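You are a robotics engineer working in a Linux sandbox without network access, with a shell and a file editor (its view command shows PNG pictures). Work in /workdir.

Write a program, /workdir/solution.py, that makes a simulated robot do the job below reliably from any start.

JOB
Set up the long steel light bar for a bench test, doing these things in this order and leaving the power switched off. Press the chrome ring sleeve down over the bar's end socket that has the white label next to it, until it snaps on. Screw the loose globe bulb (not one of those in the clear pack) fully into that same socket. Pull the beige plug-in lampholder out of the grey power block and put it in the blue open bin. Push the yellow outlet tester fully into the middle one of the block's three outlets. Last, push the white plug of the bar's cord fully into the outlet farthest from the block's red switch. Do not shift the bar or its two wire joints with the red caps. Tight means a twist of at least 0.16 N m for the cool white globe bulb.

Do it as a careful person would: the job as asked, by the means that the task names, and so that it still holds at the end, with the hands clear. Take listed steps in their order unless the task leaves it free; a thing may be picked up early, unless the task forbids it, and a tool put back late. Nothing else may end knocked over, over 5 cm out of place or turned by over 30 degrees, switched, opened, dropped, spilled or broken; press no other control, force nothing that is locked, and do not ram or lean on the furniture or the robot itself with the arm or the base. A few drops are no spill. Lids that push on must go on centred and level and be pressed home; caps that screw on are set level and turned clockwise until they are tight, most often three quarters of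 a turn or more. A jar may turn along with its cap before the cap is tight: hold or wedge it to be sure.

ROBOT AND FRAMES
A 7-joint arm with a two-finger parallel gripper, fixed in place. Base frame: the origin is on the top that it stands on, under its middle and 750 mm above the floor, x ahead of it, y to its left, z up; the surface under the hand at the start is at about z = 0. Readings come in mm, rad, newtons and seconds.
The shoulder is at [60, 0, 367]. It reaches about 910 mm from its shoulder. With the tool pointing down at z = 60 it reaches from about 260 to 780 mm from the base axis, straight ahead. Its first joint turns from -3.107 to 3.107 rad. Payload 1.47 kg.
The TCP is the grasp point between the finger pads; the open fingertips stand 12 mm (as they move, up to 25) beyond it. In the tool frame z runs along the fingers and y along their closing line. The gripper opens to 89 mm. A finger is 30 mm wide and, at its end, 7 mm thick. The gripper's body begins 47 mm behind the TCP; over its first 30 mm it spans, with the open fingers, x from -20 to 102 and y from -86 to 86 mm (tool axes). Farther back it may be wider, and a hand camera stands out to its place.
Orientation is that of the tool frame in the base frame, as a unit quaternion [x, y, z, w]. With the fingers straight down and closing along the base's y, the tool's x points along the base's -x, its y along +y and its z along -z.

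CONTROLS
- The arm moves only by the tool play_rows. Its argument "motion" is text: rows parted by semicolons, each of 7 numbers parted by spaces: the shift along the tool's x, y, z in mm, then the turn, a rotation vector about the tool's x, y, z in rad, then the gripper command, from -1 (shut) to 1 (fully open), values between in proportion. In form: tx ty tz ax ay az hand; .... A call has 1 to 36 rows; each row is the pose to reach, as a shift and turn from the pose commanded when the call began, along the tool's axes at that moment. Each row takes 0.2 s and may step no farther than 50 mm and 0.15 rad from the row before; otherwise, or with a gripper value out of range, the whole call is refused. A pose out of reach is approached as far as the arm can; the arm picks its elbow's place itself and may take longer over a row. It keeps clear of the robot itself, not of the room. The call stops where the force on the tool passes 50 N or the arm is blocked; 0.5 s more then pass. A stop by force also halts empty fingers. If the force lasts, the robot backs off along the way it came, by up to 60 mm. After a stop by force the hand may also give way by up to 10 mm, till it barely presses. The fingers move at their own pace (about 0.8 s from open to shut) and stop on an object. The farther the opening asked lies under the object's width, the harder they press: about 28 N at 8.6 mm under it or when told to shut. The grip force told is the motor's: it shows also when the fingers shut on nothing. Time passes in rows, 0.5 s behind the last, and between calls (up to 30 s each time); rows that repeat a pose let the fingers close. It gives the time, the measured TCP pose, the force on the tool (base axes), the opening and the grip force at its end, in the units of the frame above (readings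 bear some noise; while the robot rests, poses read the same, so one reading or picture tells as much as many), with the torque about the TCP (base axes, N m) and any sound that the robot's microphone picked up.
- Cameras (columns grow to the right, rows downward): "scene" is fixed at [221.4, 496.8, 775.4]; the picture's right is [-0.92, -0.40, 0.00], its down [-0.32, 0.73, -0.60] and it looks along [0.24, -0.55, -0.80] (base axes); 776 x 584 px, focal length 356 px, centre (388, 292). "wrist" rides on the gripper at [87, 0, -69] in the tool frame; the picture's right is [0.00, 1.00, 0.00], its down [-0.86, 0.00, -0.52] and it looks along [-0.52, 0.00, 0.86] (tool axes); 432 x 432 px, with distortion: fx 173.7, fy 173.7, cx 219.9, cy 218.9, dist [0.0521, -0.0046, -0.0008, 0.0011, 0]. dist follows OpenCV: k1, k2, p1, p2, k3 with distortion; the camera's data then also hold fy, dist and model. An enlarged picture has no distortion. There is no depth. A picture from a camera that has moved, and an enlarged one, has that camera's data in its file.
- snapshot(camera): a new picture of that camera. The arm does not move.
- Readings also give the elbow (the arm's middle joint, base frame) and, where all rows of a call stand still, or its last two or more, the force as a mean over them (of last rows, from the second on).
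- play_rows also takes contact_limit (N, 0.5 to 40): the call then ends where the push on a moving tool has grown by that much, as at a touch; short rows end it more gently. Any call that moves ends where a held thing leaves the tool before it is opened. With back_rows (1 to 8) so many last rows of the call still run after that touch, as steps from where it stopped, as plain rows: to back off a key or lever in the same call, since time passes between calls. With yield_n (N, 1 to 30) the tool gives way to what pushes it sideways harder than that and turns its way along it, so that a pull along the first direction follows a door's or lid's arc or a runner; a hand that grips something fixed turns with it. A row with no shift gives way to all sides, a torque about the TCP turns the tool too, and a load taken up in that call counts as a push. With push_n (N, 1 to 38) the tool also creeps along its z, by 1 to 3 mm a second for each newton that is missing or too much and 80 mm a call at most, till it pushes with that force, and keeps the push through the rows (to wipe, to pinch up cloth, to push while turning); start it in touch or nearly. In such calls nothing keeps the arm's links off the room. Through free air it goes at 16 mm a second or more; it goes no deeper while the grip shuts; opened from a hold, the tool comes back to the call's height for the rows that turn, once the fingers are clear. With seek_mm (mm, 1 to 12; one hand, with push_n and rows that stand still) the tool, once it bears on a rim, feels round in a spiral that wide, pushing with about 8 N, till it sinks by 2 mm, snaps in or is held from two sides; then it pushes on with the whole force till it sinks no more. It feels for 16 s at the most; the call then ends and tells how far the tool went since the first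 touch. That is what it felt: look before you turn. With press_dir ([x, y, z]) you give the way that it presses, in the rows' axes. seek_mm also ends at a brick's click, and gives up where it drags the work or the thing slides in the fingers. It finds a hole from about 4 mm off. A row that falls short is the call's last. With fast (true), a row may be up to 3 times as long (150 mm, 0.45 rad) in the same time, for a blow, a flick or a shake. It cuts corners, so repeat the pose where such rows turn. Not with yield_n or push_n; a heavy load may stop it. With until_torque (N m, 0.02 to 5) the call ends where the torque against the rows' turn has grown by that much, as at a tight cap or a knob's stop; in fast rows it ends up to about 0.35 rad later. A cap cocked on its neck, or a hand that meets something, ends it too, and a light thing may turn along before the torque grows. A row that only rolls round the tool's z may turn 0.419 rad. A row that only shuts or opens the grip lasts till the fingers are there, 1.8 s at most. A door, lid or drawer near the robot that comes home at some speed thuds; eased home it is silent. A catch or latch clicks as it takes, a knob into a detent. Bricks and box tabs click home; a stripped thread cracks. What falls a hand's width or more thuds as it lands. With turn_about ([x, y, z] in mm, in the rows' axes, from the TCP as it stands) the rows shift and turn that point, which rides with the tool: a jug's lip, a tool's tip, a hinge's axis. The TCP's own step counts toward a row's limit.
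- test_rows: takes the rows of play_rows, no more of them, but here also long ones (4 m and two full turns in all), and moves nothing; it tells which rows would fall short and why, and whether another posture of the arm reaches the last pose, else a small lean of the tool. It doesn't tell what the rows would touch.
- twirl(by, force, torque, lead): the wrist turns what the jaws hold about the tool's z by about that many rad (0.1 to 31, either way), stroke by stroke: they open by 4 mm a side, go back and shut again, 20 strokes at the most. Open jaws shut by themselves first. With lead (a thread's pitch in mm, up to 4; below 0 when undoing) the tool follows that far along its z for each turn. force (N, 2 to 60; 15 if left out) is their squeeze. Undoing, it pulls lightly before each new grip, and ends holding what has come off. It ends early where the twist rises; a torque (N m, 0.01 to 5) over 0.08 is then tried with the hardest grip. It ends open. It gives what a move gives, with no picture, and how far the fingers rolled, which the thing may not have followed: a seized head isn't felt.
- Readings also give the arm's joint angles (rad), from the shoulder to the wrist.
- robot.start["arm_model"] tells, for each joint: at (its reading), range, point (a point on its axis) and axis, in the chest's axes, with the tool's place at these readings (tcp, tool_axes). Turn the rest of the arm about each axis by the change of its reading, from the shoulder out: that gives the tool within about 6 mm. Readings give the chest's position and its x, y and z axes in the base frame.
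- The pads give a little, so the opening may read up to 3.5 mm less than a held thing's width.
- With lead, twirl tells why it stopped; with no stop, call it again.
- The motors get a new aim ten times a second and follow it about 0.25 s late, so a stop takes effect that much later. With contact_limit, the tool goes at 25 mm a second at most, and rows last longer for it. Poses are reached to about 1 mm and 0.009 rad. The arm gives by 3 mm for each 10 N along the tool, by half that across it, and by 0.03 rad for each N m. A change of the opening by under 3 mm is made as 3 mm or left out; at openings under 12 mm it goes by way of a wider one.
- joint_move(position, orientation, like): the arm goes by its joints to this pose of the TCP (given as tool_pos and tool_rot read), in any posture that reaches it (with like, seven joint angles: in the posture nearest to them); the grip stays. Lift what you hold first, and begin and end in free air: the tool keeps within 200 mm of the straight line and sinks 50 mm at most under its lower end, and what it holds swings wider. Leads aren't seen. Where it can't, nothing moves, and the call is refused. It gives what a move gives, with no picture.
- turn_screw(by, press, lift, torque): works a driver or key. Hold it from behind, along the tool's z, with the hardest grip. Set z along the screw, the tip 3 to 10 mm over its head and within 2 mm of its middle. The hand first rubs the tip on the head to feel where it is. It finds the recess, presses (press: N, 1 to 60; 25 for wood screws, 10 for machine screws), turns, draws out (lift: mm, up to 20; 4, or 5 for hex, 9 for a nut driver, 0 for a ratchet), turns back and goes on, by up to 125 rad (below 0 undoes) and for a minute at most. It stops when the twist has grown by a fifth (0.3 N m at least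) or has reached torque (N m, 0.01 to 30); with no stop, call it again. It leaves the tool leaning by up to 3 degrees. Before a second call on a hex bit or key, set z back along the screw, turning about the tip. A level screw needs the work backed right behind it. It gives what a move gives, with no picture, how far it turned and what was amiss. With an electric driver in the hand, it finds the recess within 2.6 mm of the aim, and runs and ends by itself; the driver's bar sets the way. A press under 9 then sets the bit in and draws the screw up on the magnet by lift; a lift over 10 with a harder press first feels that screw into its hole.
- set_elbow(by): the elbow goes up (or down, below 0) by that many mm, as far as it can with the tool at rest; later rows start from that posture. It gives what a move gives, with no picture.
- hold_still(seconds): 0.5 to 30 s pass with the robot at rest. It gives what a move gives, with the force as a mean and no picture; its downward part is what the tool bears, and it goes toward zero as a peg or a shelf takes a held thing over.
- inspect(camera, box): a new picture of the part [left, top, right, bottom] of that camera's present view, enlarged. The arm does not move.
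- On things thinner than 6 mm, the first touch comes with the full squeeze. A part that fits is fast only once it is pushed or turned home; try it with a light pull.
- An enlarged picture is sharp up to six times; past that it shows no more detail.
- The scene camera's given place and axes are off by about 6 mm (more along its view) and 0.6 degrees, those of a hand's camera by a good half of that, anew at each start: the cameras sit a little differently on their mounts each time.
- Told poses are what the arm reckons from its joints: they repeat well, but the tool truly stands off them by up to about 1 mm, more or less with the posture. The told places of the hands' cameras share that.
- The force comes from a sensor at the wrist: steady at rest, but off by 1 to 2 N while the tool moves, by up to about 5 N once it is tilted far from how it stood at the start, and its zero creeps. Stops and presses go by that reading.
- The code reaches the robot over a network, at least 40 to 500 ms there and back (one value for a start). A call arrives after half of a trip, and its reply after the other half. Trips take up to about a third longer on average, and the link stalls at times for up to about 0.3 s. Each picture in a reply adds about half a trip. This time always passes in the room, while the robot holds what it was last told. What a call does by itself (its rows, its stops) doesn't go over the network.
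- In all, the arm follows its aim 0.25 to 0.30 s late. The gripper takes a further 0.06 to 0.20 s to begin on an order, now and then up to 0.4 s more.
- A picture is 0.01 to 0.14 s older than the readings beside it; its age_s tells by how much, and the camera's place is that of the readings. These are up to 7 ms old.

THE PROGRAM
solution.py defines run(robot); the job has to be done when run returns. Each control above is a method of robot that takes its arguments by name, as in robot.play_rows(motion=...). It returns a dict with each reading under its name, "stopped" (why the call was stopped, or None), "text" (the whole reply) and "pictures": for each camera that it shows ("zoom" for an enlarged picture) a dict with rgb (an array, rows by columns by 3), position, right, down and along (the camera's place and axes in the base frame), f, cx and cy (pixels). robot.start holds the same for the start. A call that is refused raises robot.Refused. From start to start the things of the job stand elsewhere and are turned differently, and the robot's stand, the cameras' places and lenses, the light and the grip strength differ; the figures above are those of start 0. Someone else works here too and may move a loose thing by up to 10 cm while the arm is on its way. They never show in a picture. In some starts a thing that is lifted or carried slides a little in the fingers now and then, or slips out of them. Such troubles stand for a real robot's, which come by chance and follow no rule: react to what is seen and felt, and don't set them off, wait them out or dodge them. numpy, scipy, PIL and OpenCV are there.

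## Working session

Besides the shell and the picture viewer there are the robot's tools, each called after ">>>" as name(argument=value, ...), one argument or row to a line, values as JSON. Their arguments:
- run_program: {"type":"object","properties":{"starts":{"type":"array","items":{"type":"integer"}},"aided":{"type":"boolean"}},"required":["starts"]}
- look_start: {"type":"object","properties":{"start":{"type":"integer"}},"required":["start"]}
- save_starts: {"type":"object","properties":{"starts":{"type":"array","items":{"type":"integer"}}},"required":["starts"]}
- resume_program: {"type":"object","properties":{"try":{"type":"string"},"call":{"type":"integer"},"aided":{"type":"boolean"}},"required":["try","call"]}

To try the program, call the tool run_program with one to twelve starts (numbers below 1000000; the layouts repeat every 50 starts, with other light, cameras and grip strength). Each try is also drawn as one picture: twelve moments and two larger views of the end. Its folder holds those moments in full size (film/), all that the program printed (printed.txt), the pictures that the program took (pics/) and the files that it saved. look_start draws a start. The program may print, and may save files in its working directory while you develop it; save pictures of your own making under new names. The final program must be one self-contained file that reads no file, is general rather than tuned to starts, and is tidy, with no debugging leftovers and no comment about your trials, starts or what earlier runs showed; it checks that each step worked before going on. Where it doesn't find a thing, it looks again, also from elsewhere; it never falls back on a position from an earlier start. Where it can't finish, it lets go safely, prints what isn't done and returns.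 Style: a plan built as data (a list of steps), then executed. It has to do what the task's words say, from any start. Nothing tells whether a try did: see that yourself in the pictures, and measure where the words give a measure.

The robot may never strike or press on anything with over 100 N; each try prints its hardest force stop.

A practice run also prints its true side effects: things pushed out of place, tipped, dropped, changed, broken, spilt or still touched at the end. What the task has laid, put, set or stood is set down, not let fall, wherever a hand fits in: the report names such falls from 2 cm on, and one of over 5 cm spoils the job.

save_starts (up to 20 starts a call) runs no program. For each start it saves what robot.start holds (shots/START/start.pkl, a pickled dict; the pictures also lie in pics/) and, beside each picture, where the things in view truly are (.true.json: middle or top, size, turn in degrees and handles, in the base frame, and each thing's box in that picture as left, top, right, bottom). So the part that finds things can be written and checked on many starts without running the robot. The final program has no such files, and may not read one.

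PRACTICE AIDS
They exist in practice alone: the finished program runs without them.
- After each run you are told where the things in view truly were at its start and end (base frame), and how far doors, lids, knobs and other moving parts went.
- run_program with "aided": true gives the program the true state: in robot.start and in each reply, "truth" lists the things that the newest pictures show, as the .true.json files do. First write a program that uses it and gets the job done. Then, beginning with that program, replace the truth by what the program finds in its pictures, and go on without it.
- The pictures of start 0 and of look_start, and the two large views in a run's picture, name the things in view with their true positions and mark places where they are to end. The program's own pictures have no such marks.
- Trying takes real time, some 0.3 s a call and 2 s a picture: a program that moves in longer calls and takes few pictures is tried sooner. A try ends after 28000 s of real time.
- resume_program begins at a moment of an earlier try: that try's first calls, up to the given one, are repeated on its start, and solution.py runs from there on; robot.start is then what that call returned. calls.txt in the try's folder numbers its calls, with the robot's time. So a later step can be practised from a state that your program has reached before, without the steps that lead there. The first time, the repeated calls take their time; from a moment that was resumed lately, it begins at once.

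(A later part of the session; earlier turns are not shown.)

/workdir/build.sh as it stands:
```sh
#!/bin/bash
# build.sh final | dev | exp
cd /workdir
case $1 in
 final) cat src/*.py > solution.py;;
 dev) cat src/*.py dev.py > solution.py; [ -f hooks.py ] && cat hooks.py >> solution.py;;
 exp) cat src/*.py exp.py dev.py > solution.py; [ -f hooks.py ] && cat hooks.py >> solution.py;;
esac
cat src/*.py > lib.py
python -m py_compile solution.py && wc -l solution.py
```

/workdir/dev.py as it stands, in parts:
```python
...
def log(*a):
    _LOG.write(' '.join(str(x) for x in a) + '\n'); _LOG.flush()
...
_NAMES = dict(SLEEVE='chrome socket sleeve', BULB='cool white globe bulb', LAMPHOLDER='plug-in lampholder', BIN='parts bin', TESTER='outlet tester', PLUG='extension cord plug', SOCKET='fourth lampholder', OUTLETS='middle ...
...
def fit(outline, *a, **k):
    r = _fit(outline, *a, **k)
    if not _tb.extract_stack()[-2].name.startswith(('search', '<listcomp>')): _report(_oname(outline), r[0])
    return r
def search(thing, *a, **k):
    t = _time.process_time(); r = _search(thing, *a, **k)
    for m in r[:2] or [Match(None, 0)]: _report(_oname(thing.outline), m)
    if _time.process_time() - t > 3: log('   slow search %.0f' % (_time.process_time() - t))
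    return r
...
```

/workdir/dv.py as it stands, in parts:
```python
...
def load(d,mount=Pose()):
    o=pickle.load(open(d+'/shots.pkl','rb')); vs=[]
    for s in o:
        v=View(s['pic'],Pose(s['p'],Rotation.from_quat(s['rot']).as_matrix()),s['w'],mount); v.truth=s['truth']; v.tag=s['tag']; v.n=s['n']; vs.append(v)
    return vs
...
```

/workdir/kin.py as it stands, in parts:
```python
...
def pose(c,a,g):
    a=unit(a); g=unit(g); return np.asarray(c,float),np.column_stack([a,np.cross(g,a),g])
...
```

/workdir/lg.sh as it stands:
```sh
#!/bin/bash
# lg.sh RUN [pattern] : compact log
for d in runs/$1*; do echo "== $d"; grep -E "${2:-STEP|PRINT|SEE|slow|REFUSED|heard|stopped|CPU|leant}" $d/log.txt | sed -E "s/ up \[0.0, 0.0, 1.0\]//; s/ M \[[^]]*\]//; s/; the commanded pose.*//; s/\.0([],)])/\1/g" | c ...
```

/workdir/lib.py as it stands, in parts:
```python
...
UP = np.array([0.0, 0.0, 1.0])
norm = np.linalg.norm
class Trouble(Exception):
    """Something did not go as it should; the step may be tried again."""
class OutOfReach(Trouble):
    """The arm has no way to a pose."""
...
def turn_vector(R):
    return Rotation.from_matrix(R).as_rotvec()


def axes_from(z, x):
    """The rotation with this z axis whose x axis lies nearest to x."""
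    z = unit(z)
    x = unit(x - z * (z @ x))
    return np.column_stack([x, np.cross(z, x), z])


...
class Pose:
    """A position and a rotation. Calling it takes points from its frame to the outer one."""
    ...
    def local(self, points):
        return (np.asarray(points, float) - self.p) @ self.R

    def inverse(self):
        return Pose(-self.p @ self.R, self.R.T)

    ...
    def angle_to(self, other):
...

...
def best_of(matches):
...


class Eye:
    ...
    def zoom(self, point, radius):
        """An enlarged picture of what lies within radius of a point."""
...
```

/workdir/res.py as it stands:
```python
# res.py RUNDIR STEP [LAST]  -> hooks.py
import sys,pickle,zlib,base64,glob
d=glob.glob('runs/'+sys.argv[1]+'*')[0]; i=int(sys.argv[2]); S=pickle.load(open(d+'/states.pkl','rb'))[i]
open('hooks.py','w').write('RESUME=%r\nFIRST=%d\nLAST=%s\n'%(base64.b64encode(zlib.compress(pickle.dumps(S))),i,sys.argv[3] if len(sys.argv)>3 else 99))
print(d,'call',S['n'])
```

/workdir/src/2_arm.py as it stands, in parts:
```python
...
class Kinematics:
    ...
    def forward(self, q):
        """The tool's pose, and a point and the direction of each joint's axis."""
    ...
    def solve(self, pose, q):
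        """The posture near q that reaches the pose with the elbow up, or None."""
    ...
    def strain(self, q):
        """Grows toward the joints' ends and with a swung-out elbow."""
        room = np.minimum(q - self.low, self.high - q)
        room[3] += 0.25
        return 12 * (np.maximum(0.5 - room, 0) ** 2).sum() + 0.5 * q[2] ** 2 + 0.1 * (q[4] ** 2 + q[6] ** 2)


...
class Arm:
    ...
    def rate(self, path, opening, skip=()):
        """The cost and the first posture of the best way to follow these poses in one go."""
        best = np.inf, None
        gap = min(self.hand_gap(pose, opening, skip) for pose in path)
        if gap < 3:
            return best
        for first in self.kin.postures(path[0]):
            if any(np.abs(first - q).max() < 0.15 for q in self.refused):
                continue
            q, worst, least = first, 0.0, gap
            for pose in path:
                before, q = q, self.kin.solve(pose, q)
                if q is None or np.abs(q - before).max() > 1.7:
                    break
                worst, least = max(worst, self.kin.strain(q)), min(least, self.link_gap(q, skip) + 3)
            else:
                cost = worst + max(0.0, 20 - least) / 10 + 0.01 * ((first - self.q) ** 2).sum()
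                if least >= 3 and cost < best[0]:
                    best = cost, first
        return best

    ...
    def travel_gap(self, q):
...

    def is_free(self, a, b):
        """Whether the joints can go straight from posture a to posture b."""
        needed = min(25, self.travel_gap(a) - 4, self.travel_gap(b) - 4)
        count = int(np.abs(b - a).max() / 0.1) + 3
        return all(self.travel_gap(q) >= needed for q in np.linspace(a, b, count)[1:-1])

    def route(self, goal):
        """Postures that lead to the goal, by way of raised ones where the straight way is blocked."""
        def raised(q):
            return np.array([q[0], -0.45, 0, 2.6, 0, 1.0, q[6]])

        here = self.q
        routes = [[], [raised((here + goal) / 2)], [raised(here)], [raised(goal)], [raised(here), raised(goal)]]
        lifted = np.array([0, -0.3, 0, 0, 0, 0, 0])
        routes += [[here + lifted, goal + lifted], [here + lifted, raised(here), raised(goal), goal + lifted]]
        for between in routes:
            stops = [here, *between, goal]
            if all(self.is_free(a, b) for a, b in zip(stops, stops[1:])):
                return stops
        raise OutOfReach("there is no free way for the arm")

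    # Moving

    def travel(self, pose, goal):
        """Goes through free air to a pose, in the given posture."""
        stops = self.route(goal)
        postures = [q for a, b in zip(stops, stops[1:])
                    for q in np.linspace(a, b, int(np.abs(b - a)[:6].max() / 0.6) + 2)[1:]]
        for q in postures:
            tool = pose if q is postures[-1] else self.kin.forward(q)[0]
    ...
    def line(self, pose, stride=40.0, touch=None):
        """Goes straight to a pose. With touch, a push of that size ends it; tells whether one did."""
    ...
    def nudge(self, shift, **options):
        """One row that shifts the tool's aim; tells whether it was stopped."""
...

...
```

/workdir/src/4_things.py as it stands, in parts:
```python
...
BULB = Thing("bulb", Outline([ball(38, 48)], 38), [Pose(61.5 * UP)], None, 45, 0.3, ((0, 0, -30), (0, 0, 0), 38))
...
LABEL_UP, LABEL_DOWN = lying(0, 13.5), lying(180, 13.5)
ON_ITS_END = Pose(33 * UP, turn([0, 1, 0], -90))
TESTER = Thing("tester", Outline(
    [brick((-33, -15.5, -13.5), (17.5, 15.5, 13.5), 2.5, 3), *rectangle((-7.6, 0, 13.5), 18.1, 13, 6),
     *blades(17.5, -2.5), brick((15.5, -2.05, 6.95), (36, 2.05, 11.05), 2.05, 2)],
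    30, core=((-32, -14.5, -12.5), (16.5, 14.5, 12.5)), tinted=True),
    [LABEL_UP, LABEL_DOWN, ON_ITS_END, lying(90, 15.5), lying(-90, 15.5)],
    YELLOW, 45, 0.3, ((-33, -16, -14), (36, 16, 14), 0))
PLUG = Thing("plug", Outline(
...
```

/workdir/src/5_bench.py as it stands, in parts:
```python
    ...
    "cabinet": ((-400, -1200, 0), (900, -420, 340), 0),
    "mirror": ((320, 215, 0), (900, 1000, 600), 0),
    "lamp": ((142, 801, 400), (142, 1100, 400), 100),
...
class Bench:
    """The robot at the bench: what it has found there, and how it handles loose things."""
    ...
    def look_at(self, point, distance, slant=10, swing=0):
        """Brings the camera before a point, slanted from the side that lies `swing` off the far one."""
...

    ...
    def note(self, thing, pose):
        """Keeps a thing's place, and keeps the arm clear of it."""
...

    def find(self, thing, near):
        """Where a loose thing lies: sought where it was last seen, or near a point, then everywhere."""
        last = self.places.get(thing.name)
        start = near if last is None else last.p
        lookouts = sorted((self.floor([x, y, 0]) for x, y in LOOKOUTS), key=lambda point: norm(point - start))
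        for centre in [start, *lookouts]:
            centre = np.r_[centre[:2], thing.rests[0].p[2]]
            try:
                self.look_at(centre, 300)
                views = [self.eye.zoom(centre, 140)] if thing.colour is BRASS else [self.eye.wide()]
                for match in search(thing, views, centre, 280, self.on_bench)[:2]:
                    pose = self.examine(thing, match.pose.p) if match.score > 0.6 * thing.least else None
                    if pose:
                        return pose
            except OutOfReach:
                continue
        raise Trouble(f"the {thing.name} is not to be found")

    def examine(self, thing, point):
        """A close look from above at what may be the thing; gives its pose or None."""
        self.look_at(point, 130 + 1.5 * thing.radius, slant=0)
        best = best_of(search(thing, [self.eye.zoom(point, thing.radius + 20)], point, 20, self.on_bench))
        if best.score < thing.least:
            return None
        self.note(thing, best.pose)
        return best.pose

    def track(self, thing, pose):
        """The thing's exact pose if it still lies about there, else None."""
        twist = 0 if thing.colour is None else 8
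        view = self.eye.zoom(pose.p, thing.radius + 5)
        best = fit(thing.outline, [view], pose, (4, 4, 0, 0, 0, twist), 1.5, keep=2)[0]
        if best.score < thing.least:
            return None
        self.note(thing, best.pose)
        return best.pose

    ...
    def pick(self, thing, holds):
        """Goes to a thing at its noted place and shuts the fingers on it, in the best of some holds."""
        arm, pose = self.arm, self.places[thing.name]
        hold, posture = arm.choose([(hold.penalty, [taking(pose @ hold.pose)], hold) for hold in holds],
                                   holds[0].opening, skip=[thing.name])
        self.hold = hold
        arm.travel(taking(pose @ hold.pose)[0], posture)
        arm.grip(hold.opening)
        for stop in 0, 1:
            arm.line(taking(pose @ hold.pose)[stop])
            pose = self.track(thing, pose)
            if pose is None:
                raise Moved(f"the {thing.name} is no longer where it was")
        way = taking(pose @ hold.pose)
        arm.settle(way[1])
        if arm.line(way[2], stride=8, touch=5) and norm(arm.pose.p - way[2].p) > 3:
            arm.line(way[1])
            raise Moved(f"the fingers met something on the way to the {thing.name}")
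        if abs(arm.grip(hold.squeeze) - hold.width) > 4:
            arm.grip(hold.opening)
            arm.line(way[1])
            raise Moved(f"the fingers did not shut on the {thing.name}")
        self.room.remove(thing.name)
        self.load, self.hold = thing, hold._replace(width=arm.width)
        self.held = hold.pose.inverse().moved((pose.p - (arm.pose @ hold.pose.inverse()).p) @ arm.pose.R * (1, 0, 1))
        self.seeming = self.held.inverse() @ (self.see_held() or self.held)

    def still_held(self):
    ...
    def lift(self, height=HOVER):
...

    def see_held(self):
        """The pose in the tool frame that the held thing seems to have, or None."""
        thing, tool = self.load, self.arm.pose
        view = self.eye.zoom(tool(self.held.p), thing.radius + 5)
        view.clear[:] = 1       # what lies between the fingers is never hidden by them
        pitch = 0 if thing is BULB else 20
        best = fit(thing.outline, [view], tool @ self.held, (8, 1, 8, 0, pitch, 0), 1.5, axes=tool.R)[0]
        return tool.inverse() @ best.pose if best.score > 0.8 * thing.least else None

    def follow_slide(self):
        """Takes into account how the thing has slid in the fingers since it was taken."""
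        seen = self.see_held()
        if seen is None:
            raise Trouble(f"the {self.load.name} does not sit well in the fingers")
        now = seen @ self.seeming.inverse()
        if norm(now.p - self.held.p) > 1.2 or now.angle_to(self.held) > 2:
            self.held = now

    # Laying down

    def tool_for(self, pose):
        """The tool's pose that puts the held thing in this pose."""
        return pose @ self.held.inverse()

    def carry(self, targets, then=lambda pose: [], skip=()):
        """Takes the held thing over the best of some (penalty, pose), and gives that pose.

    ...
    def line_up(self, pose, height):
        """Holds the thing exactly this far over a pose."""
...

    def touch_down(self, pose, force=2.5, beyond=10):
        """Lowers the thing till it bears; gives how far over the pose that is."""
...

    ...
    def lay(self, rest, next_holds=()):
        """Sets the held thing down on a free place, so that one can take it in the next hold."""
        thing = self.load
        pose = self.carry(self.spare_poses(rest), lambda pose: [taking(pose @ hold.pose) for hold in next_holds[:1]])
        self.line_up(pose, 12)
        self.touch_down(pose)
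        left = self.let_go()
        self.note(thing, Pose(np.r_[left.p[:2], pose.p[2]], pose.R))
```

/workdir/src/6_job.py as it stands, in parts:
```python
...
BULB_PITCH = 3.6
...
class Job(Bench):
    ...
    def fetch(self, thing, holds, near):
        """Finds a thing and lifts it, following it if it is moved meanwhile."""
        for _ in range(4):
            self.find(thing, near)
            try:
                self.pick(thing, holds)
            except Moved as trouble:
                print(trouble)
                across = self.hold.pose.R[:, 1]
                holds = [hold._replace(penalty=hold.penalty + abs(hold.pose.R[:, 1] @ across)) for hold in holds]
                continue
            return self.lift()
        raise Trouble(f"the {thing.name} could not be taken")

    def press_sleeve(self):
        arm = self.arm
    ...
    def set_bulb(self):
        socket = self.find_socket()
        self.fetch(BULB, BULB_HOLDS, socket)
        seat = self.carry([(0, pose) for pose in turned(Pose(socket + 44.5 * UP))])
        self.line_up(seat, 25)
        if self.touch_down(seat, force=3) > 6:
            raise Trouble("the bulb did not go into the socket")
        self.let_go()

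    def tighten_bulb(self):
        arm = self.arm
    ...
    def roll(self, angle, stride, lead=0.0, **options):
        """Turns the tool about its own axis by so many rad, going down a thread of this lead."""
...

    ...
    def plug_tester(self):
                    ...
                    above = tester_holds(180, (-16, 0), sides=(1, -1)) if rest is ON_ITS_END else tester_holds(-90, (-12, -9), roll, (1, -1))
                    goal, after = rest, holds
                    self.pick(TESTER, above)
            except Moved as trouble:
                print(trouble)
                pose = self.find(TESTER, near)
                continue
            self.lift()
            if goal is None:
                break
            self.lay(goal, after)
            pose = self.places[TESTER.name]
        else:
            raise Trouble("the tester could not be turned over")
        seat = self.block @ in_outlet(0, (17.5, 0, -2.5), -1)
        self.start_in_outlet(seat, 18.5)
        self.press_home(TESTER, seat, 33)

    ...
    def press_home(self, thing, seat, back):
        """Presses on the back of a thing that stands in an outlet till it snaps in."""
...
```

```bash
cd /workdir && python - <<'E'
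s=open('src/2_arm.py').read()
a=s.index('    def route(self'); b=s.index('    # Moving')
s=s[:a]+'''    def detours(self, a, b):
        """Lists of postures by which the arm might go from a to b, the plainest first."""
        def lifted(q, height):
            higher = self.kin.solve(self.kin.forward(q)[0].raised(height), q)
            return q - (0, height / 400, 0, 0, 0, 0, 0) if higher is None else higher

        def tucked(q):
            return np.array([q[0], -0.45, 0, 2.6, 0, 1.0, q[6]])

        middle = (a + b) / 2
        yield []
        for height in 50, 110, 180:
            yield [lifted(middle, height)]
            yield [lifted(a, height), lifted(b, height)]
        yield [tucked(middle)]
        yield [lifted(a, 110), tucked(middle), lifted(b, 110)]
        yield [lifted(a, 110), tucked(a), tucked(b), lifted(b, 110)]
        for scatter in np.random.default_rng(0).normal(0, 0.4, (60, 7)):
            between = np.clip((middle + tucked(middle)) / 2 + scatter, self.kin.low + 0.1, self.kin.high - 0.1)
            yield [lifted(a, 60), between, lifted(b, 60)]

    def route(self, goal):
        """Postures that lead to the goal through free air."""
        for between in self.detours(self.q, goal):
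            stops = [self.q, *between, goal]
            if all(self.is_free(a, b) for a, b in zip(stops, stops[1:])):
                return stops
        self.refused.append(goal)
        raise OutOfReach("there is no free way for the arm")

'''+s[b:]
s=s.replace("0.01 * ((first - self.q) ** 2).sum()","0.02 * ((first - self.q) ** 2).sum()")
open('src/2_arm.py','w').write(s)

s=open('src/5_bench.py').read()
s=s.replace("> 1.2 or now.angle_to(self.held) > 2:","> 3.5 or now.angle_to(self.held) > 4:")
s=s.replace('''        start = near if last is None else last.p
''','''        if last and (pose := self.examine(thing, last.p)):
            return pose
        start = near if last is None else last.p
''')
open('src/5_bench.py','w').write(s)
s=open('src/6_job.py').read()
s=s.replace('''            raise Trouble("the bulb did not go into the socket")
''','''            raise Trouble("the bulb did not go into the socket")
        self.arm.nudge(-UP)
        self.roll(min(2.5, 2.7 - self.arm.q[6]), 0.2, lead=BULB_PITCH, until_torque=0.1)
''')
open('src/6_job.py','w').write(s)
s=open('dev.py').read()
s+='''_sh = Bench.see_held
_OFF = dict(sleeve=(0, 0, -11), bulb=(0, 0, -11.5), tester=(1.5, 0, 0), plug=(0, 0, 0), lampholder=(0, 0, -28))
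def _sh2(self):
    r = _sh(self); tool = self.arm.pose
    t = [x for x in self.arm.robot.truth or [] if x['name'] == _NAMES[self.load.name.upper()] and 'centre' in x]
    log('   HELD', self.load.name, 'true', t and tool.local(t[0]['centre']) - self.held(_OFF[self.load.name]), t and t[0].get('tilt'), 'seen', r and r.p - self.held.p, r and 'deg %.1f' % np.degrees(turn_vector(r.R @ self.held.R.T)[1]), 'down', -tool.R[2])
    return r
Bench.see_held = _sh2
'''
s=s.replace("'_fs2')","'_fs2', '_sh2')")
open('dev.py','w').write(s)
E
python res.py 050 7; ./build.sh dev
```

```text
runs/050_start0 call 205
1504 solution.py
```

>>> resume_program(
  try="050_start0",
  call=205,
  aided=true,
)

```text
start 0: the program ran to its end; ended at 670 s after 244 calls; force stops 1, the hardest at 50 N; side effects: bulb tipped; outlet tester is still touched; picture: runs/051_start0/film.png
truly, at the start (base frame, mm): fourth lampholder middle [279.0, 203.0, 17.0], turned to 0.0 degrees (shut -2.0, open 2.0); plug-in lampholder middle [240.0, -295.0, 53.0], turned -90.0 degrees; parts bin top [442.0, -271.0, 4.0], turned -6.0 degrees; outlet tester middle [328.0, -91.0, 14.0], turned -107.0 degrees; middle bench outlet middle [240.0, -245.0, 31.0], turned -90.0 degrees; extension cord plug middle [71.0, 320.0, 8.0], turned -91.0 degrees; left bench outlet middle [240.0, -195.0, 31.0], turned -90.0 degrees; test button middle [250.0, -334.0, 42.0], slid to -0.0 (shut 0.0, open 3.0); battery cap middle [325.0, -177.0, 10.0], turned 99.0 degrees; voltage pen middle [335.0, -250.0, 9.0], turned 99.0 degrees; reset button middle [230.0, -334.0, 42.0], slid to -0.0 (shut 0.0, open 3.0); parts bin middle [442.0, -271.0, 38.0], turned -6.0 degrees; power block switch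 middle [240.0, -392.0, 44.0], turned to -12.0 degrees (shut -12.0, open 12.0); dimmer knob middle [240.0, -463.0, 47.0], turned to 135.0 degrees (shut -135.0, open 135.0); cool white globe bulb middle [440.0, 50.0, 50.0], turned -90.0 degrees; cross screwdriver middle [345.0, -475.0, 15.0], turned -84.0 degrees
truly, at the end (base frame, mm): fourth lampholder middle [280.0, 204.0, 17.0], turned to 0.0 degrees (shut -2.0, open 2.0); plug-in lampholder middle [444.0, -269.0, 33.0], turned -36.0 degrees; parts bin top [442.0, -271.0, 4.0], turned -6.0 degrees; outlet tester middle [243.0, -232.0, 121.0], turned -23.0 degrees; middle bench outlet middle [240.0, -245.0, 31.0], turned -90.0 degrees; extension cord plug middle [70.0, 320.0, 8.0], turned -92.0 degrees; left bench outlet middle [240.0, -195.0, 31.0], turned -90.0 degrees; test button middle [250.0, -334.0, 42.0], slid to -0.0 (shut 0.0, open 3.0); battery cap middle [325.0, -177.0, 10.0], turned 99.0 degrees; reset button middle [230.0, -334.0, 42.0], slid to -0.0 (shut 0.0, open 3.0); voltage pen button middle [338.0, -264.0, 20.0], slid to -0.0 (shut 0.0, open 2.0); voltage pen middle [335.0, -250.0, 9.0], turned 99.0 degrees; power block switch middle [240.0, -392.0, 44.0], turned to -12.0 degrees (shut -12.0, open 12.0); parts bin middle [442.0, -271.0, 38.0], turned -6.0 degrees; dimmer knob middle [240.0, -463.0, 47.0], turned to 135.0 degrees (shut -135.0, open 135.0); cross screwdriver middle [345.0, -475.0, 15.0], turned -84.0 degrees
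truly, parts that move: fourth lampholder turns from -2 (shut) to 2 (open) degrees: 0 at the start, 0 to 0 on the way, 0 at the end; test button slides from 0 (shut) to 3 (open) mm: -0 at the start, -0 to -0 on the way, -0 at the end; reset button slides from 0 (shut) to 3 (open) mm: -0 at the start, -0 to -0 on the way, -0 at the end; power block switch turns from -12 (shut) to 12 (open) degrees: -12 at the start, -12 to -12 on the way, -12 at the end; dimmer knob turns from -135 (shut) to 135 (open) degrees: 135 at the start, 135 to 135 on the way, 135 at the end; voltage pen button slides from 0 (shut) to 2 (open) mm: -0 at the start, -0 to -0 on the way, -0 at the end; third lampholder turns from -2 (shut) to 2 (open) degrees: 0 at the start, 0 to 0 on the way, -0 at the end; second lampholder turns from -2 (shut) to 2 (open) degrees: 0 at the start, 0 to 0 on the way, 0 at the end
the tester is no longer where it was
While trying to push the tester into the middle outlet: a move was stopped: the force on the tool passed its limit at 50 N (the readings are from after the stop); the commanded pose is now the measured one.
While trying to push the tester into the middle outlet: the tester slipped out of the fingers.
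While trying to push the tester into the middle outlet: a move was stopped: the held thing left the tool; the commanded pose is now the measured one.
started at 1.341515051537968
pressed to 15.11479054006574
While trying to push the tester into the middle outlet: the tester did not snap in.
While trying to push the tester into the middle outlet: there is no way to reach it.
Not done: push the tester into the middle outlet
```

```bash
cd /workdir && W=170 ./lg.sh 051 "STEP|PRINT|HELD|SLID|slow|REFUSED|heard|CPU|leant|sank" | head -50
```

```text
== runs/051_start0
STEP 7 push the tester into the middle outlet after call 205
   slow search 3
PRINT the tester is no longer where it was
   slow search 3
   HELD tester true [ 2.3  0.4 -0.5] 90 seen [ 0.6 -0.1 -0.7] deg 3.2 down [-0.  0.  1.]
   HELD tester true [2.5 0.  0. ] 90 seen [ 0.1 -0.8  0.8] deg -0.2 down [-0. -0.  1.]
   HELD tester true [ 1.3 -0.2  1.1] 90 seen [ 0.7 -0.3 -1.1] deg -1.6 down [-0.8 -0.   0.5]
   HELD tester true [-2.1  0.1  3.2] 177 seen [-2.7 -0.   0.5] deg 0.7 down [0.5 0.  0.8]
   SLID tester [-3.3  0.3  1.6] deg 2.3 down [0.5 0.  0.8]
PRINT While trying to push the tester into the middle outlet: a move was stopped: the force on the tool passed its limit at 50 N (the readings are from after the stop)
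   slow search 3
   HELD tester true [ 0.4  0.3 -2.2] 180 seen [ 6.3  0.1 -0.4] deg 12.4 down [-0.8  0.   0.5]
   HELD tester true [ 0.2 -0.1 -0.2] 87 seen [7.3 0.  2.4] deg 14.0 down [ 0.5 -0.   0.8]
#320 joint_move REFUSED it found no way there; nothing moved plug_tester>pick>travel [-0.1877488303309901, 0.3652251352959144, 0.2194635627540328, 2.7948249403746313, 0.5
   HELD tester true [-2.  -0.1 -0.5] 90 seen [-0.2  0.   0.4] deg 0.2 down [0. 0. 1.]
   HELD tester true [-1.7 -0.3 -0.4] 90 seen [ 0.4  0.2 -0.1] deg 0.4 down [ 0. -0.  1.]
#341 joint_move REFUSED it found no way there; nothing moved plug_tester>pick>travel [-0.21700314014699346, 0.3208563532280815, 0.2519135604772745, 2.8729387040188805, 0.
   HELD tester true [-2.2 -0.2 -0.5] 90 seen [-0.3 -0.   0.3] deg 0.4 down [ 0. -0.  1.]
PRINT While trying to push the tester into the middle outlet: the tester slipped out of the fingers.
   slow search 3
   HELD tester true [-0.6  0.3 -2. ] 90 seen [-0.7  0.4  2.1] deg 3.4 down [-0.9 -0.   0.5]
PRINT While trying to push the tester into the middle outlet: a move was stopped: the held thing left the tool
   slow search 3
   HELD tester true [-16.   -0.   -0.5] 90 seen [-0.6 -0.7  0.6] deg 0.4 down [-0. -0.  1.]
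   HELD tester true [-17.   -0.4  -0.2] 90 seen [-0.9  0.6  0.4] deg 0.5 down [-0.  0.  1.]
   HELD tester true [ -7.4  -0.3 -14.3] 90 seen [-3.9 -0.7  6.3] deg -14.5 down [-0.9 -0.   0.5]
   HELD tester true [ -7.9  -0.3 -13.4] 180 seen [-4.9  1.2  8.3] deg -23.6 down [ 0.5 -0.   0.9]
   SLID tester [0.  2.  2.8] deg 9.1 down [ 0.5 -0.   0.9]
PRINT started at 1.341515051537968
PRINT pressed to 15.11479054006574
PRINT While trying to push the tester into the middle outlet: the tester did not snap in.
   slow search 3
PRINT While trying to push the tester into the middle outlet: there is no way to reach it.
PRINT Not done: push the tester into the middle outlet
CPU 49.248766034
```

View /workdir/runs/051_start0/film.png

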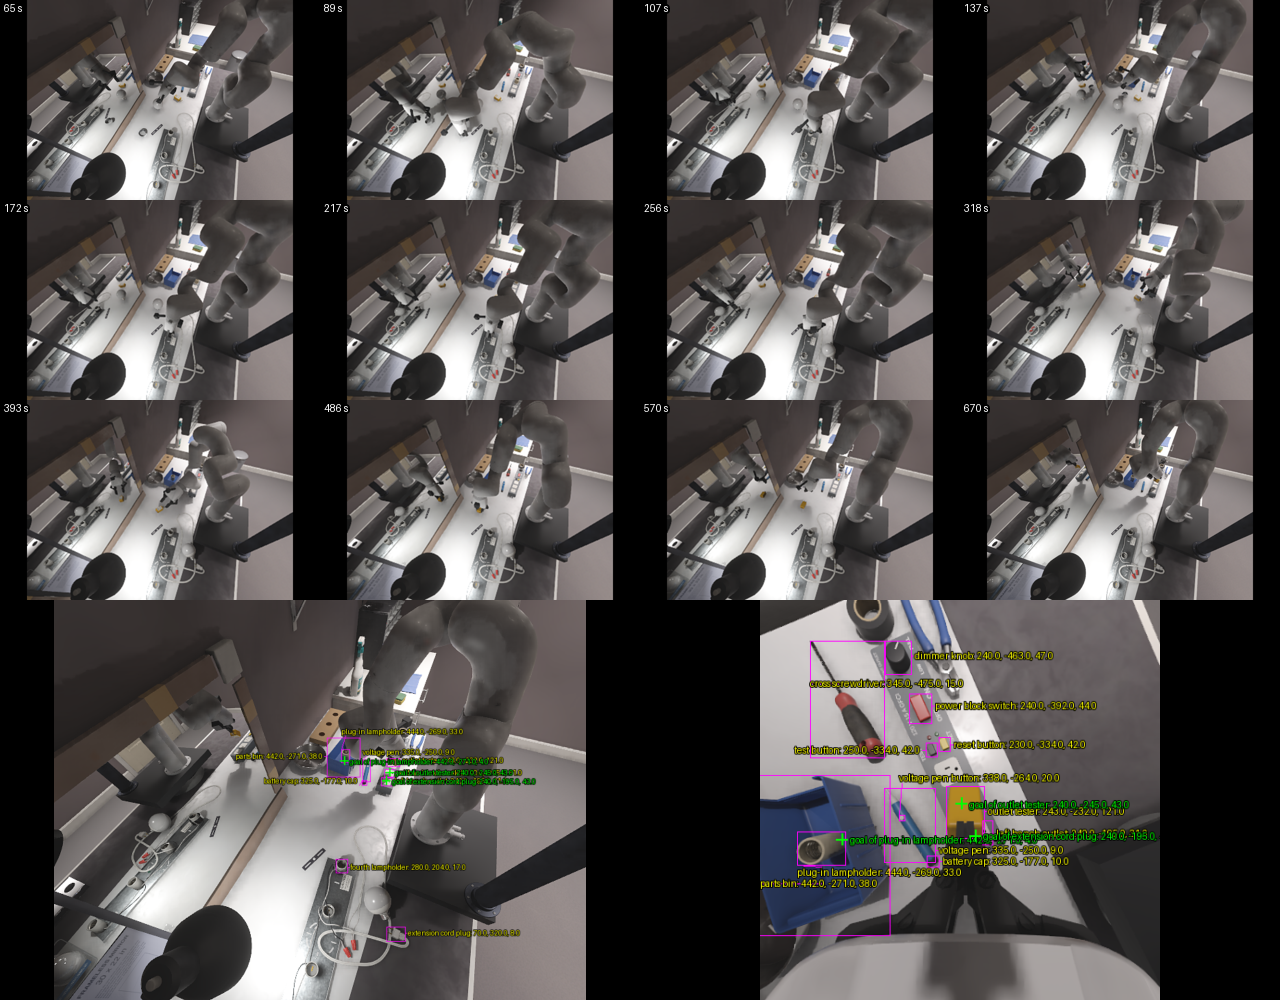

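```bash
cd /workdir && grep -nE "joint|PRINT|let_go" runs/051_start0/log.txt | sed -E 's/^[0-9]+://; s/plug_tester>//; s/ M \[[^]]*\]//; s/ F \[[^]]*\]//' | sed -n 8,50p | cut -c1-190
```

```text
#214 joint pick>travel t324 [ 381.6 -181.9  164.1] w 51.9 q [-0.9, 0.1, -0.05, 2.67, -1.69, -0.35, 0.34] 
#215 joint pick>travel t325 [ 403.9 -216.6  186.3] w 51.9 q [-0.77, -0.05, 0.03, 2.73, -1.12, -0.03, 0.2] 
#216 joint pick>travel t327 [ 379.6 -190.5  193.4] w 51.9 q [-0.55, -0.2, 0.02, 2.79, -0.53, 0.32, 0.06] 
#217 joint pick>travel t328 [338.4 -92.8 188.9] w 51.9 q [-0.29, -0.35, -0.03, 2.84, -0.02, 0.66, -0.02] 
#218 joint pick>travel t329 [339.1 -93.9 139.2] w 51.9 q [-0.29, -0.16, -0.04, 2.87, -0.01, 0.44, -0.03] 
PRINT the tester is no longer where it was
#223 joint find>examine>look_at>go>travel t334 [389.9 -75.5  83.3] w 51.9 q [-0.1, 0.19, -0.0, 2.81, 0.53, -0.03, -0.08] 
#224 joint find>examine>look_at>go>travel t335 [407.8 -68.6  88.6] w 51.9 q [0.1, 0.26, 0.0, 2.77, 0.95, -0.22, -0.03] 
#225 joint find>examine>look_at>go>travel t336 [383.4 -63.3  94.6] w 51.9 q [0.3, 0.34, 0.03, 2.7, 1.52, -0.4, -0.1] 
#226 joint find>examine>look_at>go>travel t338 [319.3 -51.7 106.2] w 51.9 q [0.47, 0.42, 0.07, 2.66, 1.99, -0.6, -0.1] 
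#228 joint pick>travel t343 [320.2 -51.7 166.7] w 51.9 q [0.35, 0.2, 0.14, 2.62, 2.23, -0.72, -0.45] 
#229 joint pick>travel t345 [418.3  39.1 186.6] w 51.9 q [0.42, 0.02, 0.18, 2.73, 1.69, -0.42, -0.47] 
#230 joint pick>travel t346 [410.8 165.  211.3] w 51.9 q [0.58, -0.18, 0.13, 2.84, 1.16, -0.13, -0.48] 
#231 joint pick>travel t348 [323.6 228.1 207.6] w 51.9 q [0.65, -0.38, 0.15, 2.96, 0.52, 0.16, -0.4] 
#232 joint pick>travel t349 [407.2  96.3 202.6] w 51.9 q [0.19, -0.26, 0.07, 2.78, 0.26, 0.43, -0.21] 
#233 joint pick>travel t351 [407.6 -98.4 198.9] w 51.9 q [-0.26, -0.14, -0.01, 2.61, 0.0, 0.67, -0.0] 
#234 joint pick>travel t353 [407.4 -99.4 139.4] w 51.9 q [-0.26, 0.04, -0.02, 2.65, 0.0, 0.46, -0.01] 
#243 joint lay>carry>travel t364 [426.5 -17.4 149.6] w 32.0 q [-0.18, 0.02, 0.13, 2.62, -0.01, 0.5, -0.43] 
#244 joint lay>carry>travel t366 [425.9  67.2  99.4] w 32.0 q [0.17, 0.2, 0.01, 2.61, -0.01, 0.33, -0.86] 
#249 play_ lay>let_go>grip t374 [425.7  66.6  32.4] w 52.6 q [0.17, 0.45, 0.0, 2.57, -0.03, 0.13, -0.84] 
#250 play_ lay>let_go>line t375 [425.   66.8  81.8] w 52.6 q [0.16, 0.26, 0.02, 2.6, -0.02, 0.28, -0.84] 
#251 play_ lay>let_go>line t377 [425.4  66.7 142.8] w 52.6 q [0.15, 0.05, 0.03, 2.61, -0.0, 0.48, -0.86] 
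#252 joint pick>travel t378 [425.3  66.2 253.1] w 52.6 q [0.15, -0.23, 0.03, 2.51, 0.01, 0.86, -0.87] 
#253 joint pick>travel t379 [379.5  47.5 284. ] w 52.6 q [0.13, -0.45, 0.02, 2.6, 0.0, 1.0, -0.86] 
#254 joint pick>travel t381 [370.6 -87.3 283.7] w 52.6 q [-0.26, -0.45, -0.02, 2.6, -0.01, 1.0, -0.5] 
#255 joint pick>travel t382 [ 308.4 -206.9  283.6] w 52.6 q [-0.68, -0.45, -0.02, 2.6, -0.01, 1.0, -0.14] 
#256 joint pick>travel t384 [ 376.3 -296.4  271.8] w 52.6 q [-0.7, -0.24, -0.0, 2.58, -0.47, 0.48, -0.06] 
#257 joint pick>travel t385 [ 467.7 -262.7  248.5] w 52.6 q [-0.76, -0.03, 0.05, 2.57, -0.95, -0.03, 0.04] 
#258 joint pick>travel t387 [ 489.  -126.   213.9] w 52.6 q [-0.7, 0.18, -0.02, 2.56, -1.42, -0.55, 0.13] 
#259 joint pick>travel t388 [395.6  14.9 226.7] w 52.6 q [-0.68, 0.39, -0.06, 2.54, -1.9, -1.07, 0.23] 
#260 joint pick>travel t390 [396.   14.4 115. ] w 52.6 q [-0.7, 0.8, -0.06, 2.47, -1.71, -1.02, -0.16] 
#270 joint lay>carry>travel t402 [416.3  53.5 160.1] w 32.0 q [-0.66, 0.62, 0.04, 2.55, -1.65, -0.96, -0.03] 
#271 joint lay>carry>travel t404 [473.8  63.9 153.6] w 32.0 q [-0.39, 0.34, 0.08, 2.68, -1.13, -0.61, -0.09] 
#272 joint lay>carry>travel t405 [467.5  73.5 167.7] w 32.0 q [-0.13, 0.06, 0.11, 2.78, -0.68, -0.22, -0.09] 
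#273 joint lay>carry>travel t407 [396.7  98.2 175.7] w 32.0 q [0.15, -0.22, 0.14, 2.91, -0.14, 0.15, -0.16] 
#274 joint lay>carry>travel t408 [397.3  37.7 153.9] w 32.0 q [0.03, -0.09, 0.04, 2.73, 0.34, 0.49, 0.3] 
#275 joint lay>carry>travel t410 [419.2  40.1 167.4] w 32.0 q [-0.09, 0.05, -0.07, 2.55, 0.83, 0.83, 0.76] 
#276 joint lay>carry>travel t411 [419.3  40.  106.9] w 32.0 q [-0.16, 0.24, 0.03, 2.52, 0.96, 0.71, 0.59] 
#281 play_ lay>let_go>grip t419 [419.1  36.1  39.4] w 52.6 q [-0.21, 0.5, 0.07, 2.43, 1.12, 0.65, 0.36] 
#282 play_ lay>let_go>line t421 [418.1   6.9  79.9] w 52.6 q [-0.24, 0.36, -0.0, 2.46, 0.97, 0.75, 0.46] 
#283 play_ lay>let_go>line t422 [417.6   7.5 140.1] w 52.6 q [-0.22, 0.17, -0.04, 2.5, 0.84, 0.86, 0.62] 
#284 joint pick>travel t423 [583.6 -39.2 198.2] w 52.6 q [-0.2, 0.23, 0.04, 2.28, 1.29, 0.47, 0.19] 
#285 joint pick>travel t425 [656.9 -78.2 256.3] w 51.5 q [-0.06, 0.29, 0.01, 2.07, 1.83, 0.1, -0.32] 
```

```bash
cd /workdir && python sp.py 051 0:35 7 250; grep -E "SEE|PRINT" runs/051_start0/log.txt | sed -n 24,44p | cut -c1-130
```

```text
   SEE TESTER 0.77 [429.  -14.5  13.5] yaw -90 up [0.0, 0.0, -1.0] TRUE [([429.0, -14.0, 14.0], -180.0, 90)]
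   SEE TESTER 0.77 [429.  -14.7  13.5] yaw -90 up [0.0, 0.0, -1.0] TRUE [([429.0, -14.0, 14.0], -180.0, 90)]
   SEE TESTER 0.61 [428.8 -14.5  13.2] yaw -90 up [0.01, -0.0, -1.0] TRUE [([429.0, -14.0, 14.0], -180.0, 90)]
PRINT While trying to push the tester into the middle outlet: the tester slipped out of the fingers.
   SEE TESTER 0.73 [423.2 -23.1  13.5] yaw -79 up [0.0, 0.0, -1.0] TRUE [([423.0, -22.0, 14.0], -169.0, 90)]
   SEE TESTER 0.75 [422.6 -22.5  13.5] yaw -79 up [0.0, 0.0, -1.0] TRUE [([423.0, -22.0, 14.0], -169.0, 90)]
   SEE TESTER 0.79 [422.7 -22.4  13.5] yaw -79 up [0.0, 0.0, -1.0] TRUE [([423.0, -22.0, 14.0], -169.0, 90)]
   SEE TESTER 0.63 [422.3 -24.   11.9] yaw -79 up [0.06, 0.0, -1.0] TRUE [([422.0, -22.0, 14.0], -169.0, 90)]
PRINT While trying to push the tester into the middle outlet: a move was stopped: the held thing left the tool; the commanded pose
   SEE TESTER 0.69 [411.8  23.5  13.5] yaw 88 up [0.0, 0.0, -1.0] TRUE [([412.0, 8.0, 14.0], 178.0, 90)]
   SEE TESTER 0.45 [411.6  23.6  13.5] yaw 89 up [0.0, 0.0, -1.0] TRUE [([412.0, 8.0, 14.0], 178.0, 90)]
   SEE TESTER 0.46 [411.4  23.5  13.5] yaw 89 up [0.0, 0.0, -1.0] TRUE [([412.0, 8.0, 14.0], 178.0, 90)]
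   SEE TESTER 0.41 [410.6  23.   12.9] yaw 89 up [0.01, 0.0, -1.0] TRUE [([411.0, 9.0, 14.0], 179.0, 90)]
   SEE TESTER 0.41 [418.1  55.4  34.4] yaw -90 up [0.01, -0.0, -1.0] TRUE [([419.0, 70.0, 35.0], 0.0, 90)]
   SEE TESTER 0.56 [419.1  55.8  13.5] yaw -90 up [0.0, 0.0, -1.0] TRUE [([420.0, 70.0, 14.0], 0.0, 90)]
   SEE TESTER 0.58 [419.1  55.5  13.5] yaw -90 up [0.0, 0.0, -1.0] TRUE [([420.0, 70.0, 14.0], 0.0, 90)]
   SEE TESTER 0.48 [419.4  51.9   7. ] yaw -90 up [-0.25, 0.0, -0.97] TRUE [([419.0, 70.0, 14.0], 0.0, 90)]
   SEE TESTER 0.49 [ 229.1 -245.6   87. ] yaw -179 up [-0.92, 0.01, 0.4] TRUE [([237.0, -244.0, 106.0], 90.0, 180)]
PRINT started at 1.341515051537968
PRINT pressed to 15.11479054006574
PRINT While trying to push the tester into the middle outlet: the tester did not snap in.
```

View /workdir/v/s.png

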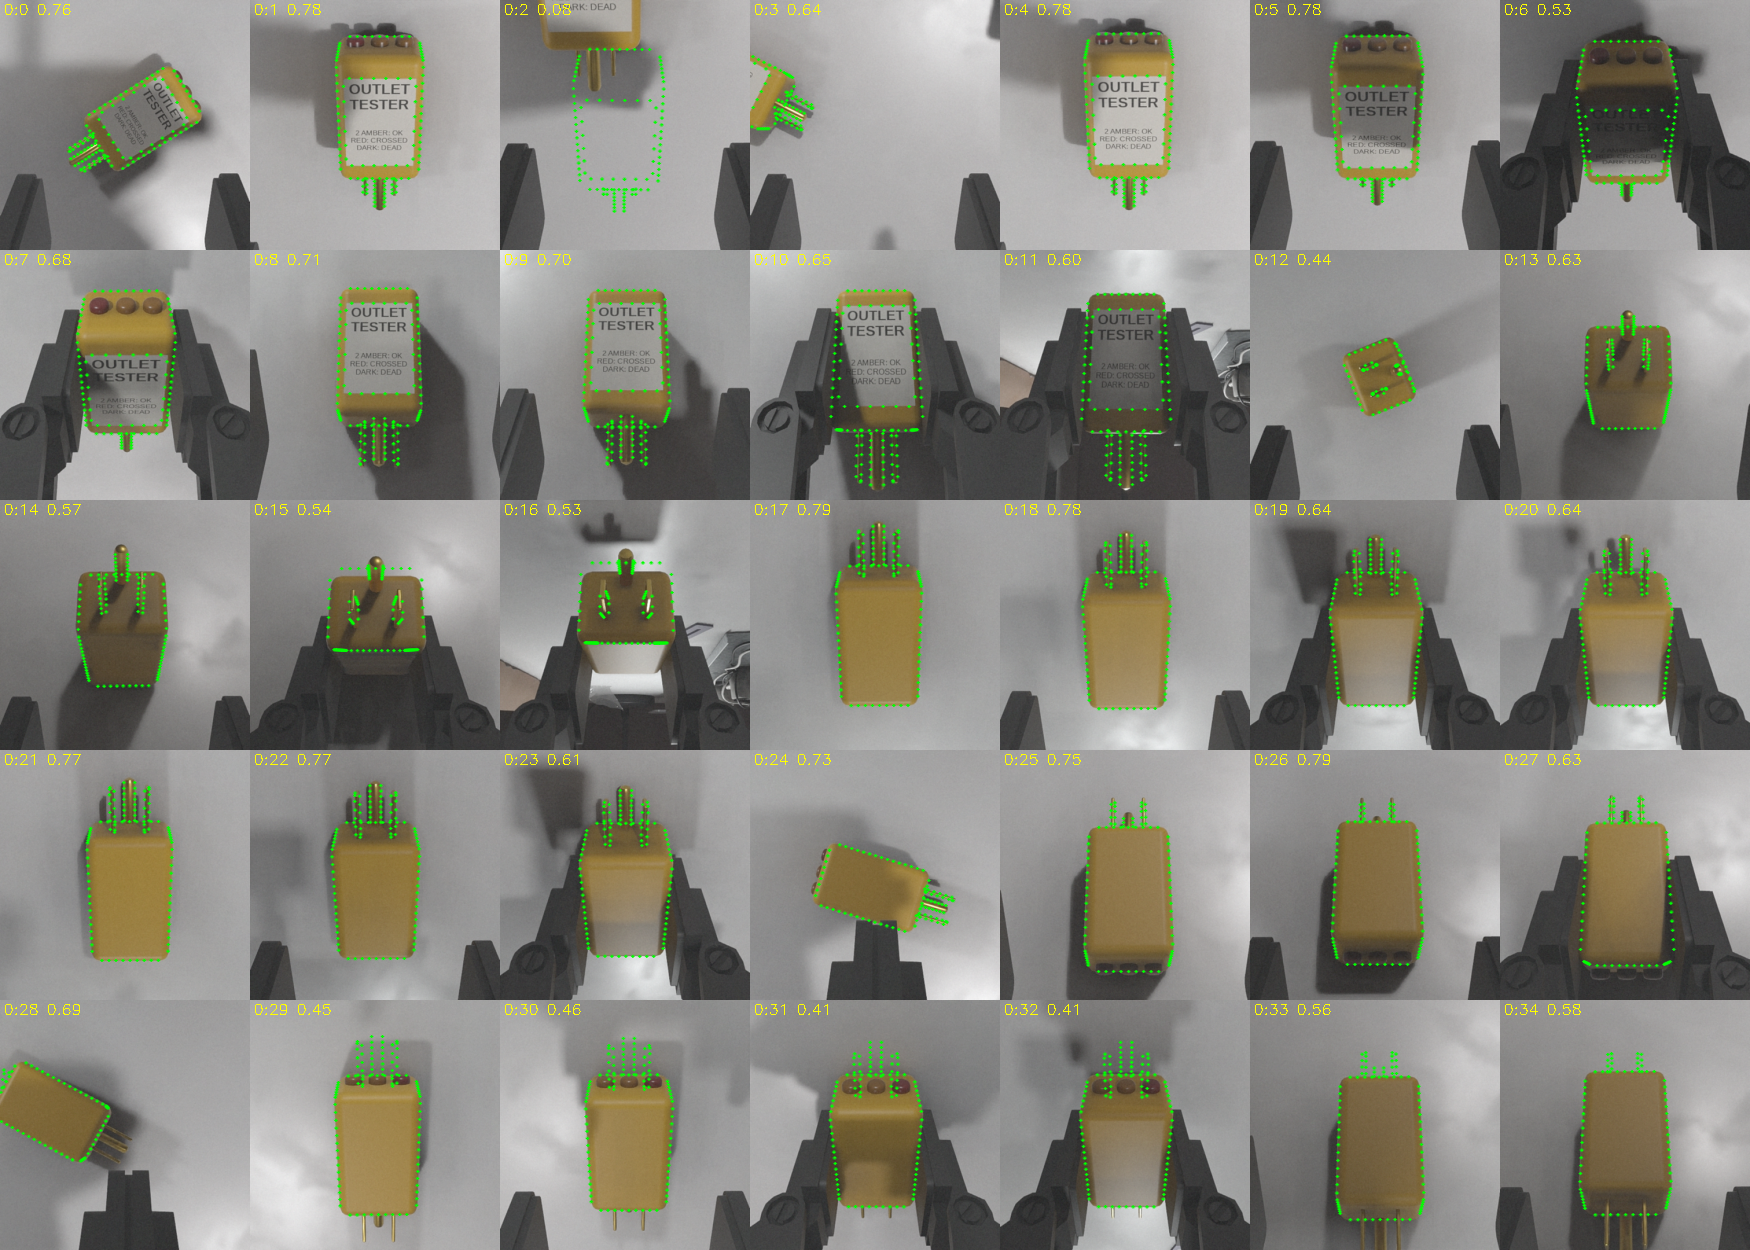

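```bash
cd /workdir && grep -B7 -E "PRINT.*(slipped|left the tool)" runs/051_start0/log.txt | grep -E "^#|PRINT" | grep -v " pic " | sed -E 's/plug_tester>//; s/ M \[[^]]*\]//' | cut -c1-210; grep -E "^#(320|341) " runs/051_start0/log.txt | sed -E 's/(\.[0-9]{2})[0-9]+/\1/g'; grep -E "^#(319|340) " runs/051_start0/log.txt | cut -c1-200
```

```text
#347 play_ pick>line t512 [429.1  -2.9  29.2] F [-0.4  0.1  0. ] w 52.6 q [-0.02, 0.46, 0.0, 2.57, -0.02, 0.12, 1.58] 
#348 play_ pick>grip t513 [428.8  -2.9  29.1] F [-0.5  0.1  0.1] w 32.0 q [-0.02, 0.46, 0.0, 2.57, -0.02, 0.12, 1.58] 
#350 play_ lift>line t516 [428.2  -3.1  99.1] F [-0.3  0.3 -0.6] w 0.0 q [-0.01, 0.19, 0.0, 2.62, -0.0, 0.33, 1.57] ['stopped in row 4: the held thing left the tool; the commanded pose is now the measured one']
PRINT While trying to push the tester into the middle outlet: the tester slipped out of the fingers.
#370 play_ pick>line t547 [418.1   2.9  27.4] F [ 0.8 -0.9 -0.5] w 52.3 q [0.65, 1.24, 0.02, 1.8, 2.09, -1.13, -0.09] 
#371 play_ pick>grip t549 [417.7   2.5  27. ] F [ 0.9 -0.9 -0.1] w 32.0 q [0.65, 1.24, 0.02, 1.8, 2.08, -1.13, -0.09] 
#373 play_ lift>line t552 [417.4   2.7  96.9] F [ 0.9 -1.  -0.6] w 32.0 q [0.64, 1.02, 0.03, 1.96, 2.1, -1.16, -0.15] 
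#374 joint start_in_outlet>carry>travel t553 [417.8   2.8 155.8] F [ 1.  -1.  -0.4] w 0.0 q [0.62, 0.84, 0.04, 2.05, 2.12, -1.21, -0.23] ['stopped: the held thing left the tool; the commanded pose is now the me
PRINT While trying to push the tester into the middle outlet: a move was stopped: the held thing left the tool; the commanded pose is now the measured one.
#320 joint_move REFUSED it found no way there; nothing moved plug_tester>pick>travel [-0.18, 0.36, 0.21, 2.79, 0.53, 1.00, 0.02]
#341 joint_move REFUSED it found no way there; nothing moved plug_tester>pick>travel [-0.21, 0.32, 0.25, 2.87, 0.27, 0.94, 0.51]
#319 joint plug_tester>pick>travel t475 [418.5  31.6 200.4] F [-0.8  0.  -0.5] M [0.06, -0.09, -0.1] w 52.6 q [-0.14, -0.05, -0.05, 2.54, 0.73, 0.91, 0.84] 
#340 joint plug_tester>pick>travel t505 [428.3  -2.5 199. ] F [ 0.1 -0.5 -0.6] M [0.07, 0.03, 0.0] w 52.6 q [-0.03, -0.12, 0.03, 2.58, 0.0, 0.68, 1.56] 
```

```bash
cd /workdir && python - <<'E'
s=open('src/2_arm.py').read()
a=s.index('    def is_free('); b=s.index('    def detours(')
s=s[:a]+'''    def is_free(self, stops):
        """Whether the joints can go straight from each of these postures to the next."""
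        way = np.vstack([np.linspace(a, b, int(np.abs(b - a).max() / 0.1) + 3)[1:] for a, b in zip(stops, stops[1:])])
        ends = [(q, self.travel_gap(q) - 4) for q in (stops[0], stops[-1])]
        return all(self.travel_gap(q) >= min(30, *(gap + 40 * np.abs(q - end).max() for end, gap in ends))
                   for q in way[:-1])

'''+s[b:]
s=s.replace("if all(self.is_free(a, b) for a, b in zip(stops, stops[1:])):","if self.is_free(stops):")
s=s.replace("0.1 * (q[4] ** 2 + q[6] ** 2)","0.25 * q[4] ** 2 + 0.1 * q[6] ** 2")
open('src/2_arm.py','w').write(s)

s=open('src/4_things.py').read()
s=s.replace("ON_ITS_END = Pose(33 * UP","ON_ITS_END = Pose(36 * UP").replace("((-33, -16, -14), (36, 16, 14), 0)","((-36, -16, -14), (36, 16, 14), 0)")
open('src/4_things.py','w').write(s)

s=open('src/5_bench.py').read()
s=s.replace('"mirror": ((320, 215, 0)','"mirror": ((320, 170, 0)')
a=s.index('    def examine('); b=s.index('    def track(')
s=s[:a]+'''    def examine(self, thing, point):
        """A close look from above at what may be the thing; gives its pose or None."""
        for _ in range(2):
            self.look_at(point, 130 + 1.5 * thing.radius, slant=0)
            best = best_of(search(thing, [self.eye.zoom(point, thing.radius + 25)], point, 20, self.on_bench))
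            if best.score < thing.least:
                break
            if norm((best.pose.p - point)[:2]) < 22:
                self.note(thing, best.pose)
                return best.pose
            point = best.pose.p
        return None

'''+s[b:]
s=s.replace('''        self.seeming = self.held.inverse() @ (self.see_held() or self.held)
''','')
a=s.index('        pitch = 0 if thing is BULB'); b=s.index('    # Laying down')
s=s[:a]+'''        reach = 0 if thing.colour is None else 8, 1, 10, 0, 0 if thing is BULB else 15, 0
        upright = axes_from(-UP, np.cross(UP, tool.R[:, 1]))
        best = fit(thing.outline, [view], tool @ self.held, reach, 1.5, axes=upright)[0]
        return tool.inverse() @ best.pose if best.score > 0.8 * thing.least else None

    def memorise_hold(self):
        """Notes how the thing looks in the fingers before it is lifted."""
        self.seeming = self.held.inverse() @ (self.see_held() or self.held)

    def follow_slide(self):
        """Takes into account how the thing has slid in the fingers since then."""
        seen = self.see_held()
        if seen is None:
            raise Trouble(f"the {self.load.name} does not sit well in the fingers")
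        now = seen @ self.seeming.inverse()
        if norm(now.p - self.held.p) > 2 or now.angle_to(self.held) > 3.5:
            self.held = now

'''+s[b:]
s=s.replace('''        self.line_up(pose, 12)
        self.touch_down(pose)
''','''        self.arm.line(self.tool_for(pose).raised(20), stride=20, touch=4)
        self.touch_down(pose)
''')
open('src/5_bench.py','w').write(s)

s=open('src/6_job.py').read()
s=s.replace('''            return self.lift()''','''            self.memorise_hold()
            return self.lift()''')
s=s.replace('''            self.lift()
            if goal is None:
                break
''','''            if goal is None:
                self.memorise_hold()
                self.lift()
                break
            self.lift()
''')
s=s.replace("self.press_home(TESTER, seat, 33)","self.press_home(TESTER, seat, 36)")
open('src/6_job.py','w').write(s)
s=open('dev.py').read()
s=s.replace("tester=(1.5, 0, 0)","tester=(0, 0, 0)")
open('dev.py','w').write(s)
E
rm hooks.py; ./build.sh dev
```

```text
1513 solution.py
```

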